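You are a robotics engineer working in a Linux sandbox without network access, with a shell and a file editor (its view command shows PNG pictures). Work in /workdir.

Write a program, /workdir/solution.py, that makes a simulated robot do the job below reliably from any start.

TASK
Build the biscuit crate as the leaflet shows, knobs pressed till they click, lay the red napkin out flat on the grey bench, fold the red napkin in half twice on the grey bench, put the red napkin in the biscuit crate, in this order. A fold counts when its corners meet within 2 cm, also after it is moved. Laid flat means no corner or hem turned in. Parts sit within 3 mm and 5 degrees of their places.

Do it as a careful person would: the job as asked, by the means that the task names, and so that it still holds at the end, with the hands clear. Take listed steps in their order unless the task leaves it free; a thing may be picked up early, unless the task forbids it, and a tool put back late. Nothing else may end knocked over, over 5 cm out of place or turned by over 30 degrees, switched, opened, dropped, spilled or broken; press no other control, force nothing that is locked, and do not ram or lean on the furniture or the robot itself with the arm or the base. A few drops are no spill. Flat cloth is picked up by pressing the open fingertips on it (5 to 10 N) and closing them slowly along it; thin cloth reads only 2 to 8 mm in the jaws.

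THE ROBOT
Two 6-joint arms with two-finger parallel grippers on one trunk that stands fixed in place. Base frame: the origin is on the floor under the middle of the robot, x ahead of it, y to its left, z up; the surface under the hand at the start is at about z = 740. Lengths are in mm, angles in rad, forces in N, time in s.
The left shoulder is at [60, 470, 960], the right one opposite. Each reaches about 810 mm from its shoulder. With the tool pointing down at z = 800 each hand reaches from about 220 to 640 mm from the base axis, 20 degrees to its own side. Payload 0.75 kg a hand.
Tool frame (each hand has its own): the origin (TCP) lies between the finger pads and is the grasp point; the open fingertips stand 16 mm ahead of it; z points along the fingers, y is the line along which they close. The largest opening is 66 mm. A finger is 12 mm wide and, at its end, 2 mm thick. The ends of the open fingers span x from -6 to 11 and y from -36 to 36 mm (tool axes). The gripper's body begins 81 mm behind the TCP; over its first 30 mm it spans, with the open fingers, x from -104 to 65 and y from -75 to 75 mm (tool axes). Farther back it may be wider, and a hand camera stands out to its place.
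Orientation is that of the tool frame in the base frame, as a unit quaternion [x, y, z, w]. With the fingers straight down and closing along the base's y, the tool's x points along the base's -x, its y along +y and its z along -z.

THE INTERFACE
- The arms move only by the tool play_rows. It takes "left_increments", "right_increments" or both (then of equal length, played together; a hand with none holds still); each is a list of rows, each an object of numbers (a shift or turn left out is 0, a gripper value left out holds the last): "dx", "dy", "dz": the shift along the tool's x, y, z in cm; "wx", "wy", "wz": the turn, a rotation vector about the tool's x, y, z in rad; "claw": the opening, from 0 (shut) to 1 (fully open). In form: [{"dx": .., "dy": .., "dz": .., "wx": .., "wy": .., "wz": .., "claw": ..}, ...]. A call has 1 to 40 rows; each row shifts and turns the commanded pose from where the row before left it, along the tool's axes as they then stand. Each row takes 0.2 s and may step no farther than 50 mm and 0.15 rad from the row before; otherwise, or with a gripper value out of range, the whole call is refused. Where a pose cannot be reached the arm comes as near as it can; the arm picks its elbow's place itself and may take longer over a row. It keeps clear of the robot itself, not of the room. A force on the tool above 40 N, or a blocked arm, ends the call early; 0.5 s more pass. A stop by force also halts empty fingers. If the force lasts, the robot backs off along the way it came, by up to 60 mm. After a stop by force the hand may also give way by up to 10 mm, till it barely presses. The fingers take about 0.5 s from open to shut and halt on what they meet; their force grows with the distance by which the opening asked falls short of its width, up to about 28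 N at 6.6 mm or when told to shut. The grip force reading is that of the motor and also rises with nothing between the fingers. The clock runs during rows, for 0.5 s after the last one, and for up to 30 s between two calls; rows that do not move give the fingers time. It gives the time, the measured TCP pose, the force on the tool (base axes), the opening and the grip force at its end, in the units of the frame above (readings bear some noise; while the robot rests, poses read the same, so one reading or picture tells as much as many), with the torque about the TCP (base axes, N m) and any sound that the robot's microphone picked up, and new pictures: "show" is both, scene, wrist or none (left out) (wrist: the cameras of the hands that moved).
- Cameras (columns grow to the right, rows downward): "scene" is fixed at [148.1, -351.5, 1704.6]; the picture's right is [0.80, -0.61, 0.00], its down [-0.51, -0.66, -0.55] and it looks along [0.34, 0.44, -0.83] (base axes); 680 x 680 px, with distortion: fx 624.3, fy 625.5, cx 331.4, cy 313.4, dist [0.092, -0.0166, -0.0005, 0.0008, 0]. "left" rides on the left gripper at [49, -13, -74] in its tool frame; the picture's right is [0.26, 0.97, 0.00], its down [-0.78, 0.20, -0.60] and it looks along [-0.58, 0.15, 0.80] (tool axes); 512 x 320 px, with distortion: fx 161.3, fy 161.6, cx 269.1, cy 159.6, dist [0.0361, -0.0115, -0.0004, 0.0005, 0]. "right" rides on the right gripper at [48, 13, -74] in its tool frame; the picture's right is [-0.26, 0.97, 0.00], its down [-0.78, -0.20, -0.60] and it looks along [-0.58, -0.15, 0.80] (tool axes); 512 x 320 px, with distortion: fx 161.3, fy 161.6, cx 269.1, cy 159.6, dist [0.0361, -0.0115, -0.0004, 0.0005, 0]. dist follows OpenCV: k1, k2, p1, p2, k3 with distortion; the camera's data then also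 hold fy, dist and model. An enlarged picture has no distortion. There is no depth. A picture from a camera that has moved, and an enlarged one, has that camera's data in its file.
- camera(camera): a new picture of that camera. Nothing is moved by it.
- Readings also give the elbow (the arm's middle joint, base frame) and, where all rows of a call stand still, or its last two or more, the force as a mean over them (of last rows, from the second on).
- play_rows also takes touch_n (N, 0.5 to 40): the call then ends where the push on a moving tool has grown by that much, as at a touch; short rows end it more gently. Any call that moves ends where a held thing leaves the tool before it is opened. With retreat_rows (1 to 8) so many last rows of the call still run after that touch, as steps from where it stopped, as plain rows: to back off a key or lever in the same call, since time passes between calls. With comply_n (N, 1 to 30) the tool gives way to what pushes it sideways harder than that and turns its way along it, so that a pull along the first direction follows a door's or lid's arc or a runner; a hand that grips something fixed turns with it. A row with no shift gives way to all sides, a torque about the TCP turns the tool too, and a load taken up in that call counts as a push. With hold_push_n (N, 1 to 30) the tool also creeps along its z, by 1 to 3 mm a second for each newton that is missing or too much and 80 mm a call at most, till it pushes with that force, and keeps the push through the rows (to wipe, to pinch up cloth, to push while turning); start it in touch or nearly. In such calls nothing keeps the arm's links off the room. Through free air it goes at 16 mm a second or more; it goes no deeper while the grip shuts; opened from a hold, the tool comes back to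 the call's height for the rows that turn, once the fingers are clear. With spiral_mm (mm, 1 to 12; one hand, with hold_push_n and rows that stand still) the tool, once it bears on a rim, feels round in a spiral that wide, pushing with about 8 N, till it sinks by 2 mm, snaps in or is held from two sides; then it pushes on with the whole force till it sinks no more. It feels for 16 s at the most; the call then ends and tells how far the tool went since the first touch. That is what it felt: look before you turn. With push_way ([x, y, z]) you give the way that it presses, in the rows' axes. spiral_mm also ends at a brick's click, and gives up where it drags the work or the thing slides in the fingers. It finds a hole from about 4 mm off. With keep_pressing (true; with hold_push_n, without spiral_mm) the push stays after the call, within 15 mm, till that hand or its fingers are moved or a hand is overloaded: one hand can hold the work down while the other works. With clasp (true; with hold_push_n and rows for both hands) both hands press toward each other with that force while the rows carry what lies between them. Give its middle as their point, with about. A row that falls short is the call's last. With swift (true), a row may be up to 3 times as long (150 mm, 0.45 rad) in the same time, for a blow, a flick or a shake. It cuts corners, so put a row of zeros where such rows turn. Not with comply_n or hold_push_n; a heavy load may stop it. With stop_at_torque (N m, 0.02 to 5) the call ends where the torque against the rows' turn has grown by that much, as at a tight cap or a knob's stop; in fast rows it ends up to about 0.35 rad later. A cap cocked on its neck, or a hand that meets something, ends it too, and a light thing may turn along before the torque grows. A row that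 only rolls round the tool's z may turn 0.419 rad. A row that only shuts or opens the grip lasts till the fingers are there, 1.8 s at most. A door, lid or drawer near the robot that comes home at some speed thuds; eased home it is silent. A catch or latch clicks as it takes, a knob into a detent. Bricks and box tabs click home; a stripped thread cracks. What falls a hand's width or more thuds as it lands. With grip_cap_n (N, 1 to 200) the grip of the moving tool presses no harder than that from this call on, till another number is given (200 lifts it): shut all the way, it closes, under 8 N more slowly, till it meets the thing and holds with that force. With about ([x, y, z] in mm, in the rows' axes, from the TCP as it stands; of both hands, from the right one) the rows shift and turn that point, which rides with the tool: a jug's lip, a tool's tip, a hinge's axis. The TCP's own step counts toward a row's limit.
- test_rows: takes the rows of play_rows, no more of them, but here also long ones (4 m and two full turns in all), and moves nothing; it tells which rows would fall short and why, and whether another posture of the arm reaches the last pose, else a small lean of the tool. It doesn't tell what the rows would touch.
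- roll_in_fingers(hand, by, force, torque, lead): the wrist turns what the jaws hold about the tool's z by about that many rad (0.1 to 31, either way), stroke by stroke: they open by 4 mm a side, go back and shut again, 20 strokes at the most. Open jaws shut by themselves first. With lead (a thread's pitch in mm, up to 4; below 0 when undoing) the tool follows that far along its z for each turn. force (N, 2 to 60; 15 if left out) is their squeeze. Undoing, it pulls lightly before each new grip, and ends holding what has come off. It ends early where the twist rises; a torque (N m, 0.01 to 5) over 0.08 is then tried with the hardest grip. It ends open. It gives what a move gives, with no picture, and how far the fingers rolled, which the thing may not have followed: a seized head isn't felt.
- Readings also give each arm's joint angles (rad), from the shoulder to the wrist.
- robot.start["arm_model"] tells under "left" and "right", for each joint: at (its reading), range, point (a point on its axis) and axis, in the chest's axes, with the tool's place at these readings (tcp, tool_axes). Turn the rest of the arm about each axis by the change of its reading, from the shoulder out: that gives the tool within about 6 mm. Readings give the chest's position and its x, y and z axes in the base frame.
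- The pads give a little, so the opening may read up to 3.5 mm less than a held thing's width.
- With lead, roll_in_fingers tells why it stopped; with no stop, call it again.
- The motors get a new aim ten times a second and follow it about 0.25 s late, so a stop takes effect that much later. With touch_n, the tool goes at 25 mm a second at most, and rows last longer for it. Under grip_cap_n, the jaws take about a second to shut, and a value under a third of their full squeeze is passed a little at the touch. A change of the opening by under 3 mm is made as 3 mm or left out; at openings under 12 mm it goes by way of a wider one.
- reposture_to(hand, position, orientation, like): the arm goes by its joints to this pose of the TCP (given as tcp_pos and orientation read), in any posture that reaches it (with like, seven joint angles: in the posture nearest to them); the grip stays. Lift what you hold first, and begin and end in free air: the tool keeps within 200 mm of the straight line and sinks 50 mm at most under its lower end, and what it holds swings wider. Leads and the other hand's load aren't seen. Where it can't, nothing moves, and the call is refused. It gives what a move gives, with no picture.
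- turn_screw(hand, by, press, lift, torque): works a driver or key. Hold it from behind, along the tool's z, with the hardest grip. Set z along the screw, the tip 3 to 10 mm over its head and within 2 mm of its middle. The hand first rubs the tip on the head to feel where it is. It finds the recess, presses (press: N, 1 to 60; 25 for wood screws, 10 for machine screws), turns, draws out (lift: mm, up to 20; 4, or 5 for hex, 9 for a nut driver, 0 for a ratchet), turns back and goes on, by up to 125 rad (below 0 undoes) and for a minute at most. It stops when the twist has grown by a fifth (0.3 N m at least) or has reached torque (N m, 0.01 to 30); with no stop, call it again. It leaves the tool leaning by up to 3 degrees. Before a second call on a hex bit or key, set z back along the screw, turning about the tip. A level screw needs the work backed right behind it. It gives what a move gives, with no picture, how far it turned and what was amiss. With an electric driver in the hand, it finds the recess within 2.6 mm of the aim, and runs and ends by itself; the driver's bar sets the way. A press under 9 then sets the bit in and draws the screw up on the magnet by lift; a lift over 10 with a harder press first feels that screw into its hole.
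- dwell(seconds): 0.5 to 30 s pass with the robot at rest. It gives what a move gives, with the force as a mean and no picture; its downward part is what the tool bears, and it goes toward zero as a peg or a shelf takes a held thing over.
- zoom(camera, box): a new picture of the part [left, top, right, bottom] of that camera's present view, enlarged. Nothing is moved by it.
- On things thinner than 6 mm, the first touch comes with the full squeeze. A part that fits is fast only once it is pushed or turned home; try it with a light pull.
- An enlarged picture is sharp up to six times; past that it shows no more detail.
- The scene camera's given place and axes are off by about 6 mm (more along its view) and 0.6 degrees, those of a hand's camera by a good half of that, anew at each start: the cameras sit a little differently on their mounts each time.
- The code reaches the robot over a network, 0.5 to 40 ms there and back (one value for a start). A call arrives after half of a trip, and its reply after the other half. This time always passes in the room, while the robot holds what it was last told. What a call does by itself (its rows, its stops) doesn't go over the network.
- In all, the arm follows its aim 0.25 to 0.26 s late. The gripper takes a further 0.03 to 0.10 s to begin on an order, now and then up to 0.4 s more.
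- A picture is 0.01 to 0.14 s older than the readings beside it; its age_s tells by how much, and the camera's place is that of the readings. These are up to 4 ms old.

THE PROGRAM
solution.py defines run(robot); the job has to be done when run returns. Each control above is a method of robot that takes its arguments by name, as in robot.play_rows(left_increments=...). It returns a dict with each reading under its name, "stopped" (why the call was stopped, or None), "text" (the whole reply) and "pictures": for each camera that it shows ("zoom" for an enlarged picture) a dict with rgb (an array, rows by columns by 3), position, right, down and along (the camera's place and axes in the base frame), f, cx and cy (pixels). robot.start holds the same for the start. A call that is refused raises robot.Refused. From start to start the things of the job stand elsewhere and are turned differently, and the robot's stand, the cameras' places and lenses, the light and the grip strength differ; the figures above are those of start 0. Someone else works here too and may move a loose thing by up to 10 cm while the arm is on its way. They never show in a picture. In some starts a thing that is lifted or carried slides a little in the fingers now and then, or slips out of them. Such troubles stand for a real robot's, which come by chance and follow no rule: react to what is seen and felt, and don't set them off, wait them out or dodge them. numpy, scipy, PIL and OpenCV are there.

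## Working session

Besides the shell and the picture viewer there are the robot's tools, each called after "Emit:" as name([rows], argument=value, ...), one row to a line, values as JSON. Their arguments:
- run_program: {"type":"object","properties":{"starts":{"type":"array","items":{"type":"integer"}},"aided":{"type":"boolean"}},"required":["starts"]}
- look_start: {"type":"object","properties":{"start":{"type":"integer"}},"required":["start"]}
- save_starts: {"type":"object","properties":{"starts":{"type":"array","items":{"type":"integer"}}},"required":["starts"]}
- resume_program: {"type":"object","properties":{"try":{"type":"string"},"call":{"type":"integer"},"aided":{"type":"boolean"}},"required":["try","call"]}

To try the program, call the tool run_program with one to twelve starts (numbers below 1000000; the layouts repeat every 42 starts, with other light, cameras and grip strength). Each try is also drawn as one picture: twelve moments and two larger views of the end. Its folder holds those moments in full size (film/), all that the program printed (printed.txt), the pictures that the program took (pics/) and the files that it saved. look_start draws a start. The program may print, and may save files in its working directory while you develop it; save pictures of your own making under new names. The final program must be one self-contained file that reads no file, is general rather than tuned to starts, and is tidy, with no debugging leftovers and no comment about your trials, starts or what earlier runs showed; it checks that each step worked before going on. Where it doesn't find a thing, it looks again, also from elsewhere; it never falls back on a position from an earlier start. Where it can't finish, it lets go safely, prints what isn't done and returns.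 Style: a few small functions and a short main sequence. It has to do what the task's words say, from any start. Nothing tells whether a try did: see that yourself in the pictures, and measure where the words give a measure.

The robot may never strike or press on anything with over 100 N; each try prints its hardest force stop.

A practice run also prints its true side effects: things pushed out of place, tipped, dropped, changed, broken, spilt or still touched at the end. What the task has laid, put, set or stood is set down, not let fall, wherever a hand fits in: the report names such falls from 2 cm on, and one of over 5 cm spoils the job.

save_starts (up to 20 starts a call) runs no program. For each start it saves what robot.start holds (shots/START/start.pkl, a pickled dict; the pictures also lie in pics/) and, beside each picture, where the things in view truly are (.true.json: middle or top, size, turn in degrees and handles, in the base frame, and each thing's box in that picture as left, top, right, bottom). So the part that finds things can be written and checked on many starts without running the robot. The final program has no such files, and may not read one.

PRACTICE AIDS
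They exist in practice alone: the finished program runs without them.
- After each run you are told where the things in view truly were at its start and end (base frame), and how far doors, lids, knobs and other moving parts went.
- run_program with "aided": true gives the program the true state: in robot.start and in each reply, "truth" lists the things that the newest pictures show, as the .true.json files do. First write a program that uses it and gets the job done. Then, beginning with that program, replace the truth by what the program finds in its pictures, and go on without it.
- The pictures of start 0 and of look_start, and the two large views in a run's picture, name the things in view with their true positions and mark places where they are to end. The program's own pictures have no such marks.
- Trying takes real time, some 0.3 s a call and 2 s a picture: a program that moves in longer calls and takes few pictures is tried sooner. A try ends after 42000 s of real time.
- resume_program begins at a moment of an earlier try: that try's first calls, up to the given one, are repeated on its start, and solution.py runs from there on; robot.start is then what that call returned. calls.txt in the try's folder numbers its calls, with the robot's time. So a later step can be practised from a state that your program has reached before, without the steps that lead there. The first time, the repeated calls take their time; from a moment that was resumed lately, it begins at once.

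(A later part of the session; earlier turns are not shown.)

Emit:
run_program(starts=[0,2,5,9,11,13,17,20,27,31,35,40], aided=true)

```text
start 0: the program ran to its end; ended at 2273 s after 1995 calls; force stops 0; side effects: none; picture: runs/093_start0/film.png
truly, at the start (base frame, mm): crate base middle [485.0, 131.0, 779.0], turned -85.0 degrees; green fir side middle [483.0, 437.0, 773.0], turned 2.0 degrees; red star side middle [484.0, 402.0, 773.0], turned 2.0 degrees; cream arched side middle [485.0, 367.0, 784.0], turned 2.0 degrees; green fir side middle [486.0, 333.0, 773.0], turned 2.0 degrees; handle rail middle [481.0, 518.0, 781.0], turned 2.0 degrees; handle rail middle [482.0, 475.0, 781.0], turned 2.0 degrees; red corner knob middle [265.0, 328.0, 751.0], turned 56.0 degrees; red corner knob middle [301.0, 440.0, 759.0], turned 31.0 degrees; red corner knob middle [288.0, 263.0, 751.0], turned -155.0 degrees; red corner knob middle [348.0, 335.0, 759.0], turned -107.0 degrees; red napkin middle [483.0, -229.0, 757.0], its own corners [[441.0, -255.0, 740.0], [388.0, -229.0, 757.0], [434.0, -199.0, 771.0], [572.0, -304.0, 741.0]], 25% lying open; grey bench top [645.0, 30.0, 740.0], turned 90.0 degrees; biscuit crate top [485.0, 131.0, 749.0], turned -85.0 degrees; crate parts board middle [459.0, 422.0, 750.0], turned -88.0 degrees
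truly, at the end (base frame, mm): crate base middle [388.0, -389.0, 779.0], turned -93.0 degrees; green fir side middle [382.0, -503.0, 775.0], turned 177.0 degrees; red star side middle [273.0, -384.0, 775.0], turned -93.0 degrees; cream arched side middle [503.0, -393.0, 786.0], turned 87.0 degrees; green fir side middle [393.0, -273.0, 775.0], turned -3.0 degrees; handle rail middle [382.0, -504.0, 822.0], turned 177.0 degrees; handle rail middle [393.0, -273.0, 822.0], turned -3.0 degrees; red corner knob middle [278.0, -268.0, 823.0], turned -106.0 degrees; red corner knob middle [300.0, 442.0, 759.0], turned 82.0 degrees; red corner knob middle [268.0, -498.0, 823.0], turned 156.0 degrees; red corner knob middle [508.0, -279.0, 823.0], turned 105.0 degrees; red napkin middle [671.0, -326.0, 754.0], its own corners [[565.0, -286.0, 741.0], [702.0, -204.0, 742.0], [638.0, -327.0, 753.0], [641.0, -373.0, 781.0]], 27% lying open; grey bench top [645.0, 30.0, 740.0], turned 90.0 degrees; biscuit crate top [388.0, -389.0, 749.0], turned -93.0 degrees; crate parts board middle [459.0, 422.0, 750.0], turned -88.0 degrees
BUILD FAILED not all knobs are on
Not done: the napkin is not laid flat.

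start 2: the program ran to its end; ended at 2302 s after 1885 calls; force stops 0; side effects: none; picture: runs/093_start2/film.png
truly, at the start (base frame, mm): crate base middle [460.0, 90.0, 779.0], turned -100.0 degrees; green fir side middle [475.0, 405.0, 773.0], turned 0.0 degrees; red star side middle [475.0, 370.0, 773.0], turned 0.0 degrees; cream arched side middle [475.0, 335.0, 784.0], turned 0.0 degrees; green fir side middle [475.0, 300.0, 773.0], turned 0.0 degrees; handle rail middle [475.0, 486.0, 781.0], turned 0.0 degrees; handle rail middle [475.0, 443.0, 781.0], turned 0.0 degrees; red corner knob middle [286.0, 512.0, 751.0], turned 104.0 degrees; red corner knob middle [305.0, 384.0, 759.0], turned 51.0 degrees; red corner knob middle [274.0, 318.0, 751.0], turned -160.0 degrees; red corner knob middle [280.0, 243.0, 751.0], turned -152.0 degrees; red napkin middle [483.0, -229.0, 757.0], its own corners [[442.0, -255.0, 740.0], [388.0, -229.0, 757.0], [435.0, -199.0, 771.0], [572.0, -304.0, 741.0]], 25% lying open; grey bench top [645.0, 30.0, 740.0], turned 90.0 degrees; biscuit crate top [460.0, 90.0, 749.0], turned -100.0 degrees; crate parts board middle [450.0, 390.0, 750.0], turned -90.0 degrees
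truly, at the end (base frame, mm): crate base middle [381.0, -391.0, 779.0], turned -93.0 degrees; green fir side middle [375.0, -506.0, 775.0], turned 177.0 degrees; red star side middle [266.0, -385.0, 775.0], turned -93.0 degrees; cream arched side middle [496.0, -396.0, 786.0], turned -93.0 degrees; green fir side middle [388.0, -276.0, 775.0], turned -3.0 degrees; handle rail middle [375.0, -506.0, 821.0], turned 177.0 degrees; handle rail middle [387.0, -276.0, 822.0], turned -3.0 degrees; red corner knob middle [490.0, -512.0, 823.0], turned 162.0 degrees; red corner knob middle [260.0, -500.0, 823.0], turned 177.0 degrees; red corner knob middle [274.0, 318.0, 751.0], turned -160.0 degrees; red corner knob middle [272.0, -270.0, 823.0], turned -125.0 degrees; red napkin middle [656.0, -382.0, 757.0], its own corners [[619.0, -382.0, 763.0], [661.0, -444.0, 740.0], [681.0, -228.0, 742.0], [683.0, -391.0, 741.0]], 20% lying open; grey bench top [645.0, 30.0, 740.0], turned 90.0 degrees; biscuit crate top [381.0, -391.0, 749.0], turned -93.0 degrees; crate parts board middle [450.0, 390.0, 750.0], turned -90.0 degrees
BUILD FAILED not all knobs are on
Not done: the napkin is not laid flat.

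start 5: the program ran to its end; ended at 2019 s after 1395 calls; force stops 3, the hardest at 52 N; side effects: none; picture: runs/093_start5/film.png
truly, at the start (base frame, mm): crate base middle [435.0, 98.0, 779.0], turned -83.0 degrees; green fir side middle [469.0, 404.0, 773.0], turned 3.0 degrees; red star side middle [471.0, 369.0, 773.0], turned 3.0 degrees; cream arched side middle [473.0, 334.0, 784.0], turned 3.0 degrees; green fir side middle [475.0, 299.0, 773.0], turned 3.0 degrees; handle rail middle [465.0, 485.0, 781.0], turned 3.0 degrees; handle rail middle [467.0, 442.0, 781.0], turned 3.0 degrees; red corner knob middle [309.0, 509.0, 751.0], turned 95.0 degrees; red corner knob middle [305.0, 441.0, 759.0], turned -124.0 degrees; red corner knob middle [259.0, 345.0, 751.0], turned 161.0 degrees; red corner knob middle [330.0, 303.0, 759.0], turned -12.0 degrees; red napkin middle [483.0, -229.0, 757.0], its own corners [[441.0, -255.0, 740.0], [388.0, -229.0, 757.0], [434.0, -199.0, 771.0], [572.0, -304.0, 741.0]], 25% lying open; grey bench top [645.0, 30.0, 740.0], turned 90.0 degrees; biscuit crate top [435.0, 98.0, 749.0], turned -83.0 degrees; crate parts board middle [445.0, 387.0, 750.0], turned -87.0 degrees; biscuit crate leaflet middle [765.0, 154.0, 873.0], turned -85.0 degrees
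truly, at the end (base frame, mm): crate base middle [397.0, -393.0, 779.0], turned -94.0 degrees; green fir side middle [390.0, -508.0, 775.0], turned 176.0 degrees; red star side middle [282.0, -386.0, 775.0], turned -94.0 degrees; cream arched side middle [511.0, -401.0, 786.0], turned 86.0 degrees; green fir side middle [404.0, -278.0, 775.0], turned -4.0 degrees; handle rail middle [390.0, -508.0, 821.0], turned 176.0 degrees; handle rail middle [405.0, -278.0, 822.0], turned -4.0 degrees; red corner knob middle [289.0, -271.0, 823.0], turned -85.0 degrees; red corner knob middle [504.0, -515.0, 823.0], turned 145.0 degrees; red corner knob middle [275.0, -500.0, 823.0], turned 20.0 degrees; red corner knob middle [519.0, -286.0, 823.0], turned 65.0 degrees; red napkin middle [482.0, 14.0, 742.0], its own corners [[634.0, -158.0, 757.0], [304.0, -140.0, 741.0], [332.0, 189.0, 743.0], [617.0, 151.0, 741.0]], 92% lying open; grey bench top [645.0, 30.0, 740.0], turned 90.0 degrees; biscuit crate top [397.0, -393.0, 749.0], turned -94.0 degrees; crate parts board middle [445.0, 387.0, 750.0], turned -87.0 degrees
Not done: the napkin is not laid flat.

start 9: the program ran to its end; ended at 2039 s after 1555 calls; force stops 0; side effects: none; picture: runs/093_start9/film.png
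truly, at the start (base frame, mm): crate base middle [463.0, 80.0, 779.0], turned -98.0 degrees; green fir side middle [472.0, 407.0, 773.0], turned -3.0 degrees; red star side middle [471.0, 372.0, 773.0], turned -3.0 degrees; cream arched side middle [469.0, 337.0, 784.0], turned -3.0 degrees; green fir side middle [467.0, 303.0, 773.0], turned -3.0 degrees; handle rail middle [477.0, 488.0, 781.0], turned -3.0 degrees; handle rail middle [475.0, 445.0, 781.0], turned -3.0 degrees; red corner knob middle [268.0, 470.0, 751.0], turned -178.0 degrees; red corner knob middle [308.0, 428.0, 762.0], turned -93.0 degrees; red corner knob middle [290.0, 337.0, 759.0], turned -26.0 degrees; red corner knob middle [316.0, 277.0, 751.0], turned -80.0 degrees; red napkin middle [483.0, -229.0, 757.0], its own corners [[441.0, -255.0, 740.0], [388.0, -229.0, 757.0], [434.0, -199.0, 771.0], [572.0, -304.0, 741.0]], 25% lying open; grey bench top [645.0, 30.0, 740.0], turned 90.0 degrees; biscuit crate top [463.0, 80.0, 749.0], turned -98.0 degrees; crate parts board middle [447.0, 394.0, 750.0], turned -93.0 degrees
truly, at the end (base frame, mm): crate base middle [375.0, -397.0, 779.0], turned -93.0 degrees; green fir side middle [369.0, -512.0, 775.0], turned 177.0 degrees; red star side middle [260.0, -391.0, 775.0], turned -93.0 degrees; cream arched side middle [490.0, -402.0, 786.0], turned 87.0 degrees; green fir side middle [382.0, -281.0, 775.0], turned -3.0 degrees; handle rail middle [370.0, -511.0, 822.0], turned 177.0 degrees; handle rail middle [382.0, -281.0, 822.0], turned -3.0 degrees; red corner knob middle [267.0, -275.0, 823.0], turned -68.0 degrees; red corner knob middle [255.0, -505.0, 824.0], turned -54.0 degrees; red corner knob middle [293.0, 339.0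, 759.0], turned -26.0 degrees; red corner knob middle [496.0, -288.0, 823.0], turned 162.0 degrees; red napkin middle [434.0, -5.0, 746.0], its own corners [[295.0, -151.0, 744.0], [537.0, -149.0, 741.0], [578.0, 165.0, 745.0], [329.0, 140.0, 741.0]], 76% lying open; grey bench top [645.0, 30.0, 740.0], turned 90.0 degrees; biscuit crate top [375.0, -397.0, 749.0], turned -93.0 degrees; crate parts board middle [446.0, 394.0, 750.0], turned -93.0 degrees
BUILD FAILED not all knobs are on
Not done: the napkin is not laid flat.

start 11: the program ran to its end; ended at 2036 s after 1475 calls; force stops 0; side effects: crate knob3 on the floor; picture: runs/093_start11/film.png
truly, at the start (base frame, mm): crate base middle [474.0, 113.0, 779.0], turned -98.0 degrees; green fir side middle [488.0, 453.0, 773.0], turned 4.0 degrees; red star side middle [490.0, 418.0, 773.0], turned 4.0 degrees; cream arched side middle [492.0, 383.0, 784.0], turned 4.0 degrees; green fir side middle [495.0, 348.0, 773.0], turned 4.0 degrees; handle rail middle [482.0, 534.0, 781.0], turned 4.0 degrees; handle rail middle [485.0, 491.0, 781.0], turned 4.0 degrees; red corner knob middle [316.0, 535.0, 758.0], turned 38.0 degrees; red corner knob middle [283.0, 464.0, 751.0], turned 68.0 degrees; red corner knob middle [277.0, 413.0, 751.0], turned 69.0 degrees; red corner knob middle [319.0, 327.0, 759.0], turned -81.0 degrees; red napkin middle [440.0, -150.0, 758.0], its own corners [[399.0, -193.0, 741.0], [344.0, -123.0, 755.0], [399.0, -32.0, 741.0], [522.0, -210.0, 742.0]], 30% lying open; grey bench top [645.0, 80.0, 740.0], turned 90.0 degrees; biscuit crate top [474.0, 113.0, 749.0], turned -98.0 degrees; crate parts board middle [464.0, 436.0, 750.0], turned -86.0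 degrees
truly, at the end (base frame, mm): crate base middle [386.0, -398.0, 779.0], turned -93.0 degrees; green fir side middle [382.0, -513.0, 775.0], turned 177.0 degrees; red star side middle [271.0, -393.0, 775.0], turned -93.0 degrees; cream arched side middle [501.0, -404.0, 786.0], turned 87.0 degrees; green fir side middle [391.0, -283.0, 775.0], turned -3.0 degrees; handle rail middle [381.0, -513.0, 822.0], turned 177.0 degrees; handle rail middle [391.0, -284.0, 822.0], turned -3.0 degrees; red corner knob middle [496.0, -518.0, 823.0], turned 102.0 degrees; red corner knob middle [506.0, -288.0, 823.0], turned 75.0 degrees; red corner knob middle [266.0, -508.0, 823.0], turned 160.0 degrees; red corner knob middle [-403.0, 642.0, 11.0], turned -27.0 degrees; red napkin middle [558.0, 171.0, 760.0], its own corners [[495.0, 238.0, 741.0], [496.0, 189.0, 756.0], [492.0, 177.0, 762.0], [517.0, 157.0, 761.0]], 18% lying open; grey bench top [645.0, 80.0, 740.0], turned 90.0 degrees; biscuit crate top [386.0, -398.0, 749.0], turned -93.0 degrees; crate parts board middle [464.0, 436.0, 750.0], turned -86.0 degrees
BUILD FAILED not all knobs are on
Not done: the napkin is not laid flat.

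start 13: the program ran to its end; ended at 2017 s after 1277 calls; force stops 0; side effects: none; picture: runs/093_start13/film.png
truly, at the start (base frame, mm): crate base middle [464.0, 87.0, 779.0], turned -101.0 degrees; green fir side middle [499.0, 437.0, 773.0], turned 0.0 degrees; red star side middle [499.0, 402.0, 773.0], turned 0.0 degrees; cream arched side middle [499.0, 367.0, 784.0], turned 0.0 degrees; green fir side middle [500.0, 332.0, 773.0], turned 0.0 degrees; handle rail middle [499.0, 518.0, 781.0], turned 0.0 degrees; handle rail middle [499.0, 475.0, 781.0], turned 0.0 degrees; red corner knob middle [296.0, 506.0, 751.0], turned -63.0 degrees; red corner knob middle [282.0, 429.0, 751.0], turned -5.0 degrees; red corner knob middle [377.0, 285.0, 751.0], turned -68.0 degrees; red corner knob middle [286.0, 331.0, 751.0], turned 159.0 degrees; red napkin middle [483.0, -229.0, 757.0], its own corners [[441.0, -255.0, 740.0], [388.0, -229.0, 757.0], [434.0, -199.0, 771.0], [572.0, -304.0, 741.0]], 25% lying open; grey bench top [645.0, 30.0, 740.0], turned 90.0 degrees; biscuit crate top [464.0, 87.0, 749.0], turned -101.0 degrees; crate parts board middle [474.0, 422.0, 750.0], turned -90.0 degrees
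truly, at the end (base frame, mm): crate base middle [370.0, -400.0, 779.0], turned -89.0 degrees; green fir side middle [373.0, -514.0, 775.0], turned -179.0 degrees; red star side middle [255.0, -403.0, 775.0], turned -89.0 degrees; cream arched side middle [485.0, -396.0, 786.0], turned 92.0 degrees; green fir side middle [368.0, -285.0, 775.0], turned 2.0 degrees; handle rail middle [499.0, 518.0, 781.0], turned 0.0 degrees; handle rail middle [499.0, 475.0, 781.0], turned 0.0 degrees; red corner knob middle [296.0, 506.0, 751.0], turned -63.0 degrees; red corner knob middle [282.0, 429.0, 751.0], turned -5.0 degrees; red corner knob middle [377.0, 285.0, 751.0], turned -68.0 degrees; red corner knob middle [286.0, 331.0, 751.0], turned 159.0 degrees; red napkin middle [456.0, -13.0, 742.0], its own corners [[291.0, 149.0, 744.0], [293.0, -177.0, 748.0], [608.0, -181.0, 742.0], [592.0, 134.0, 741.0]], 96% lying open; grey bench top [645.0, 30.0, 740.0], turned 90.0 degrees; biscuit crate top [370.0, -400.0, 749.0], turned -89.0 degrees; crate parts board middle [474.0, 422.0, 750.0], turned -90.0 degrees
BUILD FAILED the left arm cannot reach [404. -36. 905.]
Not done: the napkin is not laid flat.

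start 17: the program ran to its end; ended at 2146 s after 1370 calls; force stops 1, the hardest at 49 N; side effects: none; picture: runs/093_start17/film.png
truly, at the start (base frame, mm): crate base middle [476.0, 106.0, 779.0], turned -83.0 degrees; green fir side middle [475.0, 405.0, 773.0], turned 0.0 degrees; red star side middle [475.0, 370.0, 773.0], turned 0.0 degrees; cream arched side middle [475.0, 335.0, 784.0], turned 0.0 degrees; green fir side middle [475.0, 300.0, 773.0], turned 0.0 degrees; handle rail middle [475.0, 486.0, 781.0], turned 0.0 degrees; handle rail middle [475.0, 443.0, 781.0], turned 0.0 degrees; red corner knob middle [310.0, 324.0, 759.0], turned -47.0 degrees; red corner knob middle [304.0, 263.0, 751.0], turned -62.0 degrees; red corner knob middle [273.0, 356.0, 751.0], turned -155.0 degrees; red corner knob middle [270.0, 420.0, 751.0], turned 171.0 degrees; red napkin middle [434.0, -215.0, 756.0], its own corners [[388.0, -244.0, 741.0], [343.0, -169.0, 750.0], [408.0, -83.0, 741.0], [542.0, -309.0, 741.0]], 35% lying open; grey bench top [645.0, 30.0, 740.0], turned 90.0 degrees; crate parts board middle [450.0, 390.0, 750.0], turned -90.0 degrees
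truly, at the end (base frame, mm): crate base middle [369.0, -400.0, 779.0], turned -93.0 degrees; green fir side middle [364.0, -515.0, 775.0], turned 177.0 degrees; red star side middle [255.0, -395.0, 775.0], turned -93.0 degrees; cream arched side middle [484.0, -406.0, 786.0], turned 87.0 degrees; green fir side middle [375.0, -285.0, 775.0], turned -3.0 degrees; handle rail middle [364.0, -515.0, 822.0], turned 177.0 degrees; handle rail middle [375.0, -285.0, 822.0], turned -3.0 degrees; red corner knob middle [310.0, 324.0, 759.0], turned -47.0 degrees; red corner knob middle [304.0, 263.0, 751.0], turned -62.0 degrees; red corner knob middle [273.0, 356.0, 751.0], turned -155.0 degrees; red corner knob middle [270.0, 420.0, 751.0], turned 171.0 degrees; red napkin middle [370.0, -81.0, 753.0], its own corners [[304.0, -110.0, 765.0], [301.0, 127.0, 748.0], [354.0, -186.0, 746.0], [474.0, -193.0, 749.0]], 31% lying open; grey bench top [645.0, 30.0, 740.0], turned 90.0 degrees; biscuit crate top [369.0, -400.0, 749.0], turned -93.0 degrees; crate parts board middle [450.0, 390.0, 750.0], turned -90.0 degrees
BUILD FAILED the left arm cannot reach [313. 336. 770.]
Not done: the napkin is not laid flat.

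start 20: the program ran to its end; ended at 2252 s after 1856 calls; force stops 0; side effects: none; picture: runs/093_start20/film.png
truly, at the start (base frame, mm): crate base middle [462.0, 97.0, 779.0], turned -90.0 degrees; green fir side middle [472.0, 402.0, 773.0], turned 0.0 degrees; red star side middle [472.0, 367.0, 773.0], turned 0.0 degrees; cream arched side middle [472.0, 332.0, 784.0], turned 0.0 degrees; green fir side middle [473.0, 297.0, 773.0], turned 0.0 degrees; handle rail middle [472.0, 483.0, 781.0], turned 0.0 degrees; handle rail middle [472.0, 440.0, 781.0], turned 0.0 degrees; red corner knob middle [309.0, 520.0, 751.0], turned 24.0 degrees; red corner knob middle [291.0, 257.0, 751.0], turned -85.0 degrees; red corner knob middle [277.0, 328.0, 754.0], turned -136.0 degrees; red corner knob middle [335.0, 393.0, 759.0], turned 11.0 degrees; red napkin middle [483.0, -229.0, 757.0], its own corners [[442.0, -255.0, 740.0], [388.0, -229.0, 757.0], [435.0, -199.0, 771.0], [572.0, -304.0, 741.0]], 25% lying open; grey bench top [645.0, 30.0, 740.0], turned 90.0 degrees; biscuit crate top [462.0, 97.0, 749.0], turned -90.0 degrees; crate parts board middle [447.0, 387.0, 750.0], turned -90.0 degrees
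truly, at the end (base frame, mm): crate base middle [381.0, -409.0, 779.0], turned -93.0 degrees; green fir side middle [375.0, -525.0, 775.0], turned 177.0 degrees; red star side middle [266.0, -402.0, 775.0], turned -93.0 degrees; cream arched side middle [496.0, -415.0, 786.0], turned 87.0 degrees; green fir side middle [388.0, -295.0, 775.0], turned -3.0 degrees; handle rail middle [375.0, -524.0, 821.0], turned 177.0 degrees; handle rail middle [388.0, -295.0, 822.0], turned -3.0 degrees; red corner knob middle [260.0, -518.0, 824.0], turned 138.0 degrees; red corner knob middle [272.0, -289.0, 823.0], turned 171.0 degrees; red corner knob middle [277.0, 328.0, 754.0], turned -136.0 degrees; red corner knob middle [502.0, -301.0, 823.0], turned 91.0 degrees; red napkin middle [621.0, -353.0, 755.0], its own corners [[597.0, -387.0, 741.0], [645.0, -216.0, 743.0], [650.0, -286.0, 741.0], [624.0, -508.0, 741.0]], 26% lying open; grey bench top [645.0, 30.0, 740.0], turned 90.0 degrees; biscuit crate top [381.0, -409.0, 749.0], turned -93.0 degrees; crate parts board middle [447.0, 387.0, 750.0], turned -90.0 degrees
BUILD FAILED not all knobs are on
Not done: the napkin is not laid flat.

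start 27: the program ran to its end; ended at 2153 s after 1322 calls; force stops 3, the hardest at 49 N; side effects: none; picture: runs/093_start27/film.png
truly, at the start (base frame, mm): crate base middle [496.0, 105.0, 779.0], turned -106.0 degrees; green fir side middle [478.0, 413.0, 773.0], turned 3.0 degrees; red star side middle [479.0, 378.0, 773.0], turned 3.0 degrees; cream arched side middle [481.0, 343.0, 784.0], turned 3.0 degrees; green fir side middle [482.0, 308.0, 773.0], turned 3.0 degrees; handle rail middle [474.0, 494.0, 781.0], turned 3.0 degrees; handle rail middle [476.0, 451.0, 781.0], turned 3.0 degrees; red corner knob middle [269.0, 515.0, 750.0], turned -31.0 degrees; red corner knob middle [312.0, 418.0, 762.0], turned -87.0 degrees; red corner knob middle [315.0, 364.0, 762.0], turned -87.0 degrees; red corner knob middle [340.0, 330.0, 759.0], turned 40.0 degrees; red napkin middle [429.0, -221.0, 754.0], its own corners [[393.0, -251.0, 741.0], [334.0, -197.0, 741.0], [431.0, -51.0, 741.0], [556.0, -288.0, 743.0]], 38% lying open; grey bench top [645.0, 30.0, 740.0], turned 90.0 degrees; biscuit crate top [496.0, 105.0, 749.0], turned -106.0 degrees; crate parts board middle [453.0, 397.0, 750.0], turned -87.0 degrees
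truly, at the end (base frame, mm): crate base middle [373.0, -397.0, 779.0], turned -93.0 degrees; green fir side middle [365.0, -512.0, 775.0], turned 177.0 degrees; red star side middle [258.0, -391.0, 775.0], turned -93.0 degrees; cream arched side middle [488.0, -404.0, 786.0], turned 87.0 degrees; green fir side middle [381.0, -282.0, 775.0], turned -3.0 degrees; handle rail middle [366.0, -512.0, 822.0], turned 177.0 degrees; handle rail middle [380.0, -282.0, 821.0], turned -3.0 degrees; red corner knob middle [495.0, -289.0, 823.0], turned -140.0 degrees; red corner knob middle [265.0, -275.0, 823.0], turned -121.0 degrees; red corner knob middle [251.0, -505.0, 823.0], turned 154.0 degrees; red corner knob middle [481.0, -519.0, 823.0], turned 49.0 degrees; red napkin middle [439.0, 26.0, 745.0], its own corners [[559.0, -129.0, 741.0], [298.0, -146.0, 747.0], [333.0, 150.0, 741.0], [538.0, 191.0, 741.0]], 78% lying open; grey bench top [645.0, 30.0, 740.0], turned 90.0 degrees; biscuit crate top [373.0, -397.0, 749.0], turned -93.0 degrees; crate parts board middle [454.0, 396.0, 750.0], turned -87.0 degrees
Not done: the napkin is not laid flat.

start 31: the program ran to its end; ended at 2171 s after 1857 calls; force stops 0; side effects: none; picture: runs/093_start31/film.png
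truly, at the start (base frame, mm): crate base middle [446.0, 48.0, 779.0], turned -85.0 degrees; green fir side middle [487.0, 420.0, 773.0], turned 5.0 degrees; red star side middle [490.0, 385.0, 773.0], turned 5.0 degrees; cream arched side middle [493.0, 350.0, 784.0], turned 5.0 degrees; green fir side middle [496.0, 315.0, 773.0], turned 5.0 degrees; handle rail middle [479.0, 501.0, 781.0], turned 5.0 degrees; handle rail middle [483.0, 458.0, 781.0], turned 5.0 degrees; red corner knob middle [318.0, 493.0, 759.0], turned 93.0 degrees; red corner knob middle [321.0, 417.0, 762.0], turned -85.0 degrees; red corner knob middle [311.0, 372.0, 759.0], turned 109.0 degrees; red corner knob middle [276.0, 320.0, 751.0], turned -139.0 degrees; red napkin middle [483.0, -229.0, 757.0], its own corners [[441.0, -255.0, 740.0], [388.0, -229.0, 757.0], [434.0, -199.0, 771.0], [572.0, -304.0, 741.0]], 25% lying open; grey bench top [645.0, 30.0, 740.0], turned 90.0 degrees; biscuit crate top [446.0, 48.0, 749.0], turned -85.0 degrees; crate parts board middle [463.0, 403.0, 750.0], turned -85.0 degrees
truly, at the end (base frame, mm): crate base middle [376.0, -402.0, 779.0], turned -93.0 degrees; green fir side middle [370.0, -517.0, 775.0], turned 177.0 degrees; red star side middle [262.0, -396.0, 775.0], turned -93.0 degrees; cream arched side middle [492.0, -408.0, 786.0], turned 87.0 degrees; green fir side middle [384.0, -288.0, 775.0], turned -3.0 degrees; handle rail middle [370.0, -517.0, 822.0], turned 177.0 degrees; handle rail middle [383.0, -287.0, 821.0], turned -3.0 degrees; red corner knob middle [497.0, -294.0, 823.0], turned 153.0 degrees; red corner knob middle [268.0, -281.0, 823.0], turned -133.0 degrees; red corner knob middle [310.0, 373.0, 759.0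], turned 109.0 degrees; red corner knob middle [255.0, -511.0, 823.0], turned 160.0 degrees; red napkin middle [659.0, -335.0, 756.0], its own corners [[589.0, -355.0, 741.0], [658.0, -241.0, 742.0], [604.0, -311.0, 742.0], [620.0, -416.0, 769.0]], 27% lying open; grey bench top [645.0, 30.0, 740.0], turned 90.0 degrees; biscuit crate top [376.0, -402.0, 749.0], turned -93.0 degrees; crate parts board middle [462.0, 403.0, 750.0], turned -85.0 degrees
BUILD FAILED not all knobs are on
Not done: the napkin is not laid flat.

start 35: the program ran to its end; ended at 2037 s after 1095 calls; force stops 0; side effects: none; picture: runs/093_start35/film.png
truly, at the start (base frame, mm): crate base middle [489.0, 43.0, 779.0], turned -85.0 degrees; green fir side middle [485.0, 413.0, 773.0], turned 0.0 degrees; red star side middle [485.0, 378.0, 773.0], turned 0.0 degrees; cream arched side middle [485.0, 343.0, 784.0], turned 0.0 degrees; green fir side middle [485.0, 308.0, 773.0], turned 0.0 degrees; handle rail middle [485.0, 494.0, 781.0], turned 0.0 degrees; handle rail middle [485.0, 451.0, 781.0], turned 0.0 degrees; red corner knob middle [320.0, 478.0, 762.0], turned -90.0 degrees; red corner knob middle [282.0, 516.0, 751.0], turned 93.0 degrees; red corner knob middle [285.0, 259.0, 751.0], turned -166.0 degrees; red corner knob middle [331.0, 408.0, 759.0], turned 82.0 degrees; red napkin middle [483.0, -229.0, 757.0], its own corners [[441.0, -255.0, 740.0], [388.0, -229.0, 757.0], [434.0, -199.0, 771.0], [572.0, -304.0, 741.0]], 25% lying open; grey bench top [645.0, 30.0, 740.0], turned 90.0 degrees; biscuit crate top [489.0, 43.0, 749.0], turned -85.0 degrees; crate parts board middle [460.0, 398.0, 750.0], turned -90.0 degrees
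truly, at the end (base frame, mm): crate base middle [383.0, -389.0, 779.0], turned -89.0 degrees; green fir side middle [485.0, 413.0, 773.0], turned 0.0 degrees; red star side middle [268.0, -393.0, 775.0], turned -89.0 degrees; cream arched side middle [498.0, -387.0, 786.0], turned 91.0 degrees; green fir side middle [485.0, 308.0, 773.0], turned 0.0 degrees; handle rail middle [485.0, 494.0, 781.0], turned 0.0 degrees; handle rail middle [485.0, 451.0, 781.0], turned 0.0 degrees; red corner knob middle [320.0, 478.0, 762.0], turned -90.0 degrees; red corner knob middle [282.0, 516.0, 751.0], turned 93.0 degrees; red corner knob middle [285.0, 259.0, 751.0], turned -166.0 degrees; red corner knob middle [331.0, 408.0, 759.0], turned 82.0 degrees; red napkin middle [455.0, -3.0, 742.0], its own corners [[381.0, 153.0, 742.0], [297.0, -146.0, 773.0], [612.0, -168.0, 742.0], [617.0, 161.0, 743.0]], 88% lying open; grey bench top [645.0, 30.0, 740.0], turned 90.0 degrees; biscuit crate top [383.0, -389.0, 749.0], turned -89.0 degrees; crate parts board middle [460.0, 398.0, 750.0], turned -90.0 degrees
BUILD FAILED a part has slipped out of the fingers
Not done: the napkin is not laid flat.

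start 40: the program ran to its end; ended at 2271 s after 1800 calls; force stops 0; side effects: none; picture: runs/093_start40/film.png
truly, at the start (base frame, mm): crate base middle [426.0, 28.0, 779.0], turned -82.0 degrees; green fir side middle [484.0, 417.0, 773.0], turned 0.0 degrees; red star side middle [484.0, 382.0, 773.0], turned 0.0 degrees; cream arched side middle [484.0, 347.0, 784.0], turned 0.0 degrees; green fir side middle [484.0, 312.0, 773.0], turned 0.0 degrees; handle rail middle [485.0, 498.0, 781.0], turned 0.0 degrees; handle rail middle [485.0, 455.0, 781.0], turned 0.0 degrees; red corner knob middle [277.0, 485.0, 751.0], turned -171.0 degrees; red corner knob middle [267.0, 349.0, 750.0], turned 45.0 degrees; red corner knob middle [319.0, 376.0, 762.0], turned -90.0 degrees; red corner knob middle [328.0, 238.0, 750.0], turned 64.0 degrees; red napkin middle [410.0, -219.0, 757.0], its own corners [[370.0, -245.0, 741.0], [328.0, -189.0, 744.0], [424.0, -93.0, 757.0], [524.0, -291.0, 741.0]], 34% lying open; grey bench top [645.0, 30.0, 740.0], turned 90.0 degrees; biscuit crate top [426.0, 28.0, 749.0], turned -82.0 degrees; crate parts board middle [459.0, 402.0, 750.0], turned -90.0 degrees
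truly, at the end (base frame, mm): crate base middle [364.0, -407.0, 779.0], turned -93.0 degrees; green fir side middle [358.0, -522.0, 775.0], turned 177.0 degrees; red star side middle [249.0, -401.0, 775.0], turned -93.0 degrees; cream arched side middle [479.0, -411.0, 786.0], turned 87.0 degrees; green fir side middle [370.0, -292.0, 775.0], turned -3.0 degrees; handle rail middle [358.0, -522.0, 822.0], turned 177.0 degrees; handle rail middle [370.0, -292.0, 822.0], turned -3.0 degrees; red corner knob middle [473.0, -527.0, 823.0], turned 126.0 degrees; red corner knob middle [267.0, 349.0, 750.0], turned 45.0 degrees; red corner knob middle [254.0, -287.0, 823.0], turned -130.0 degrees; red corner knob middle [484.0, -297.0, 823.0], turned -149.0 degrees; red napkin middle [457.0, 13.0, 747.0], its own corners [[329.0, -123.0, 751.0], [377.0, 7.0, 742.0], [581.0, 222.0, 759.0], [435.0, 13.0, 750.0]], 38% lying open; grey bench top [645.0, 30.0, 740.0], turned 90.0 degrees; biscuit crate top [364.0, -407.0, 749.0], turned -93.0 degrees; crate parts board middle [459.0, 402.0, 750.0], turned -90.0 degrees
BUILD FAILED not all knobs are on
Not done: the napkin is not laid flat.
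```

```bash
cd /workdir; ls; wc -l lib/*.py; ls runs | tail -15
```

```text
exp
exp0.py
fake.py
last.sh
lastn.sh
lg.sh
lib
lib_v1
lib_v2
lib_v3
lib_v4
lib_v5
lib_v6
lib_v7
lib_v8
lib_v9
lk.py
load.py
mk.sh
mock.py
montage.py
pics
runs
shots
show.py
solution.py
start0
strip.py
sub.py
t1.py
t10.py
t11.py
t12.py
t13.py
t14.py
t15.py
t16.py
t17.py
t18.py
t19.py
t2.py
t20.py
t21.py
t22.py
t23.py
t24.py
t25.py
t3.py
t4.py
t5.py
t6.py
t7.py
t8.py
t9.py
tmp
    81 lib/a_geom.py
    38 lib/base0.py
    84 lib/c_eye.py
    65 lib/d_shape.py
   115 lib/dev.py
   178 lib/e_fit.py
    35 lib/f_parts.py
   242 lib/g_arm.py
   100 lib/h_cell.py
    30 lib/i_find.py
   214 lib/j_crate.py
   302 lib/k_knobs.py
   188 lib/l_napkin.py
   264 lib/m_hold.py
   233 lib/n_flat.py
   130 lib/o_fold.py
    77 lib/p_main.py
  2376 total
092_start40
092_start5
092_start9
093_start0
093_start11
093_start13
093_start17
093_start2
093_start20
093_start27
093_start31
093_start35
093_start40
093_start5
093_start9
```

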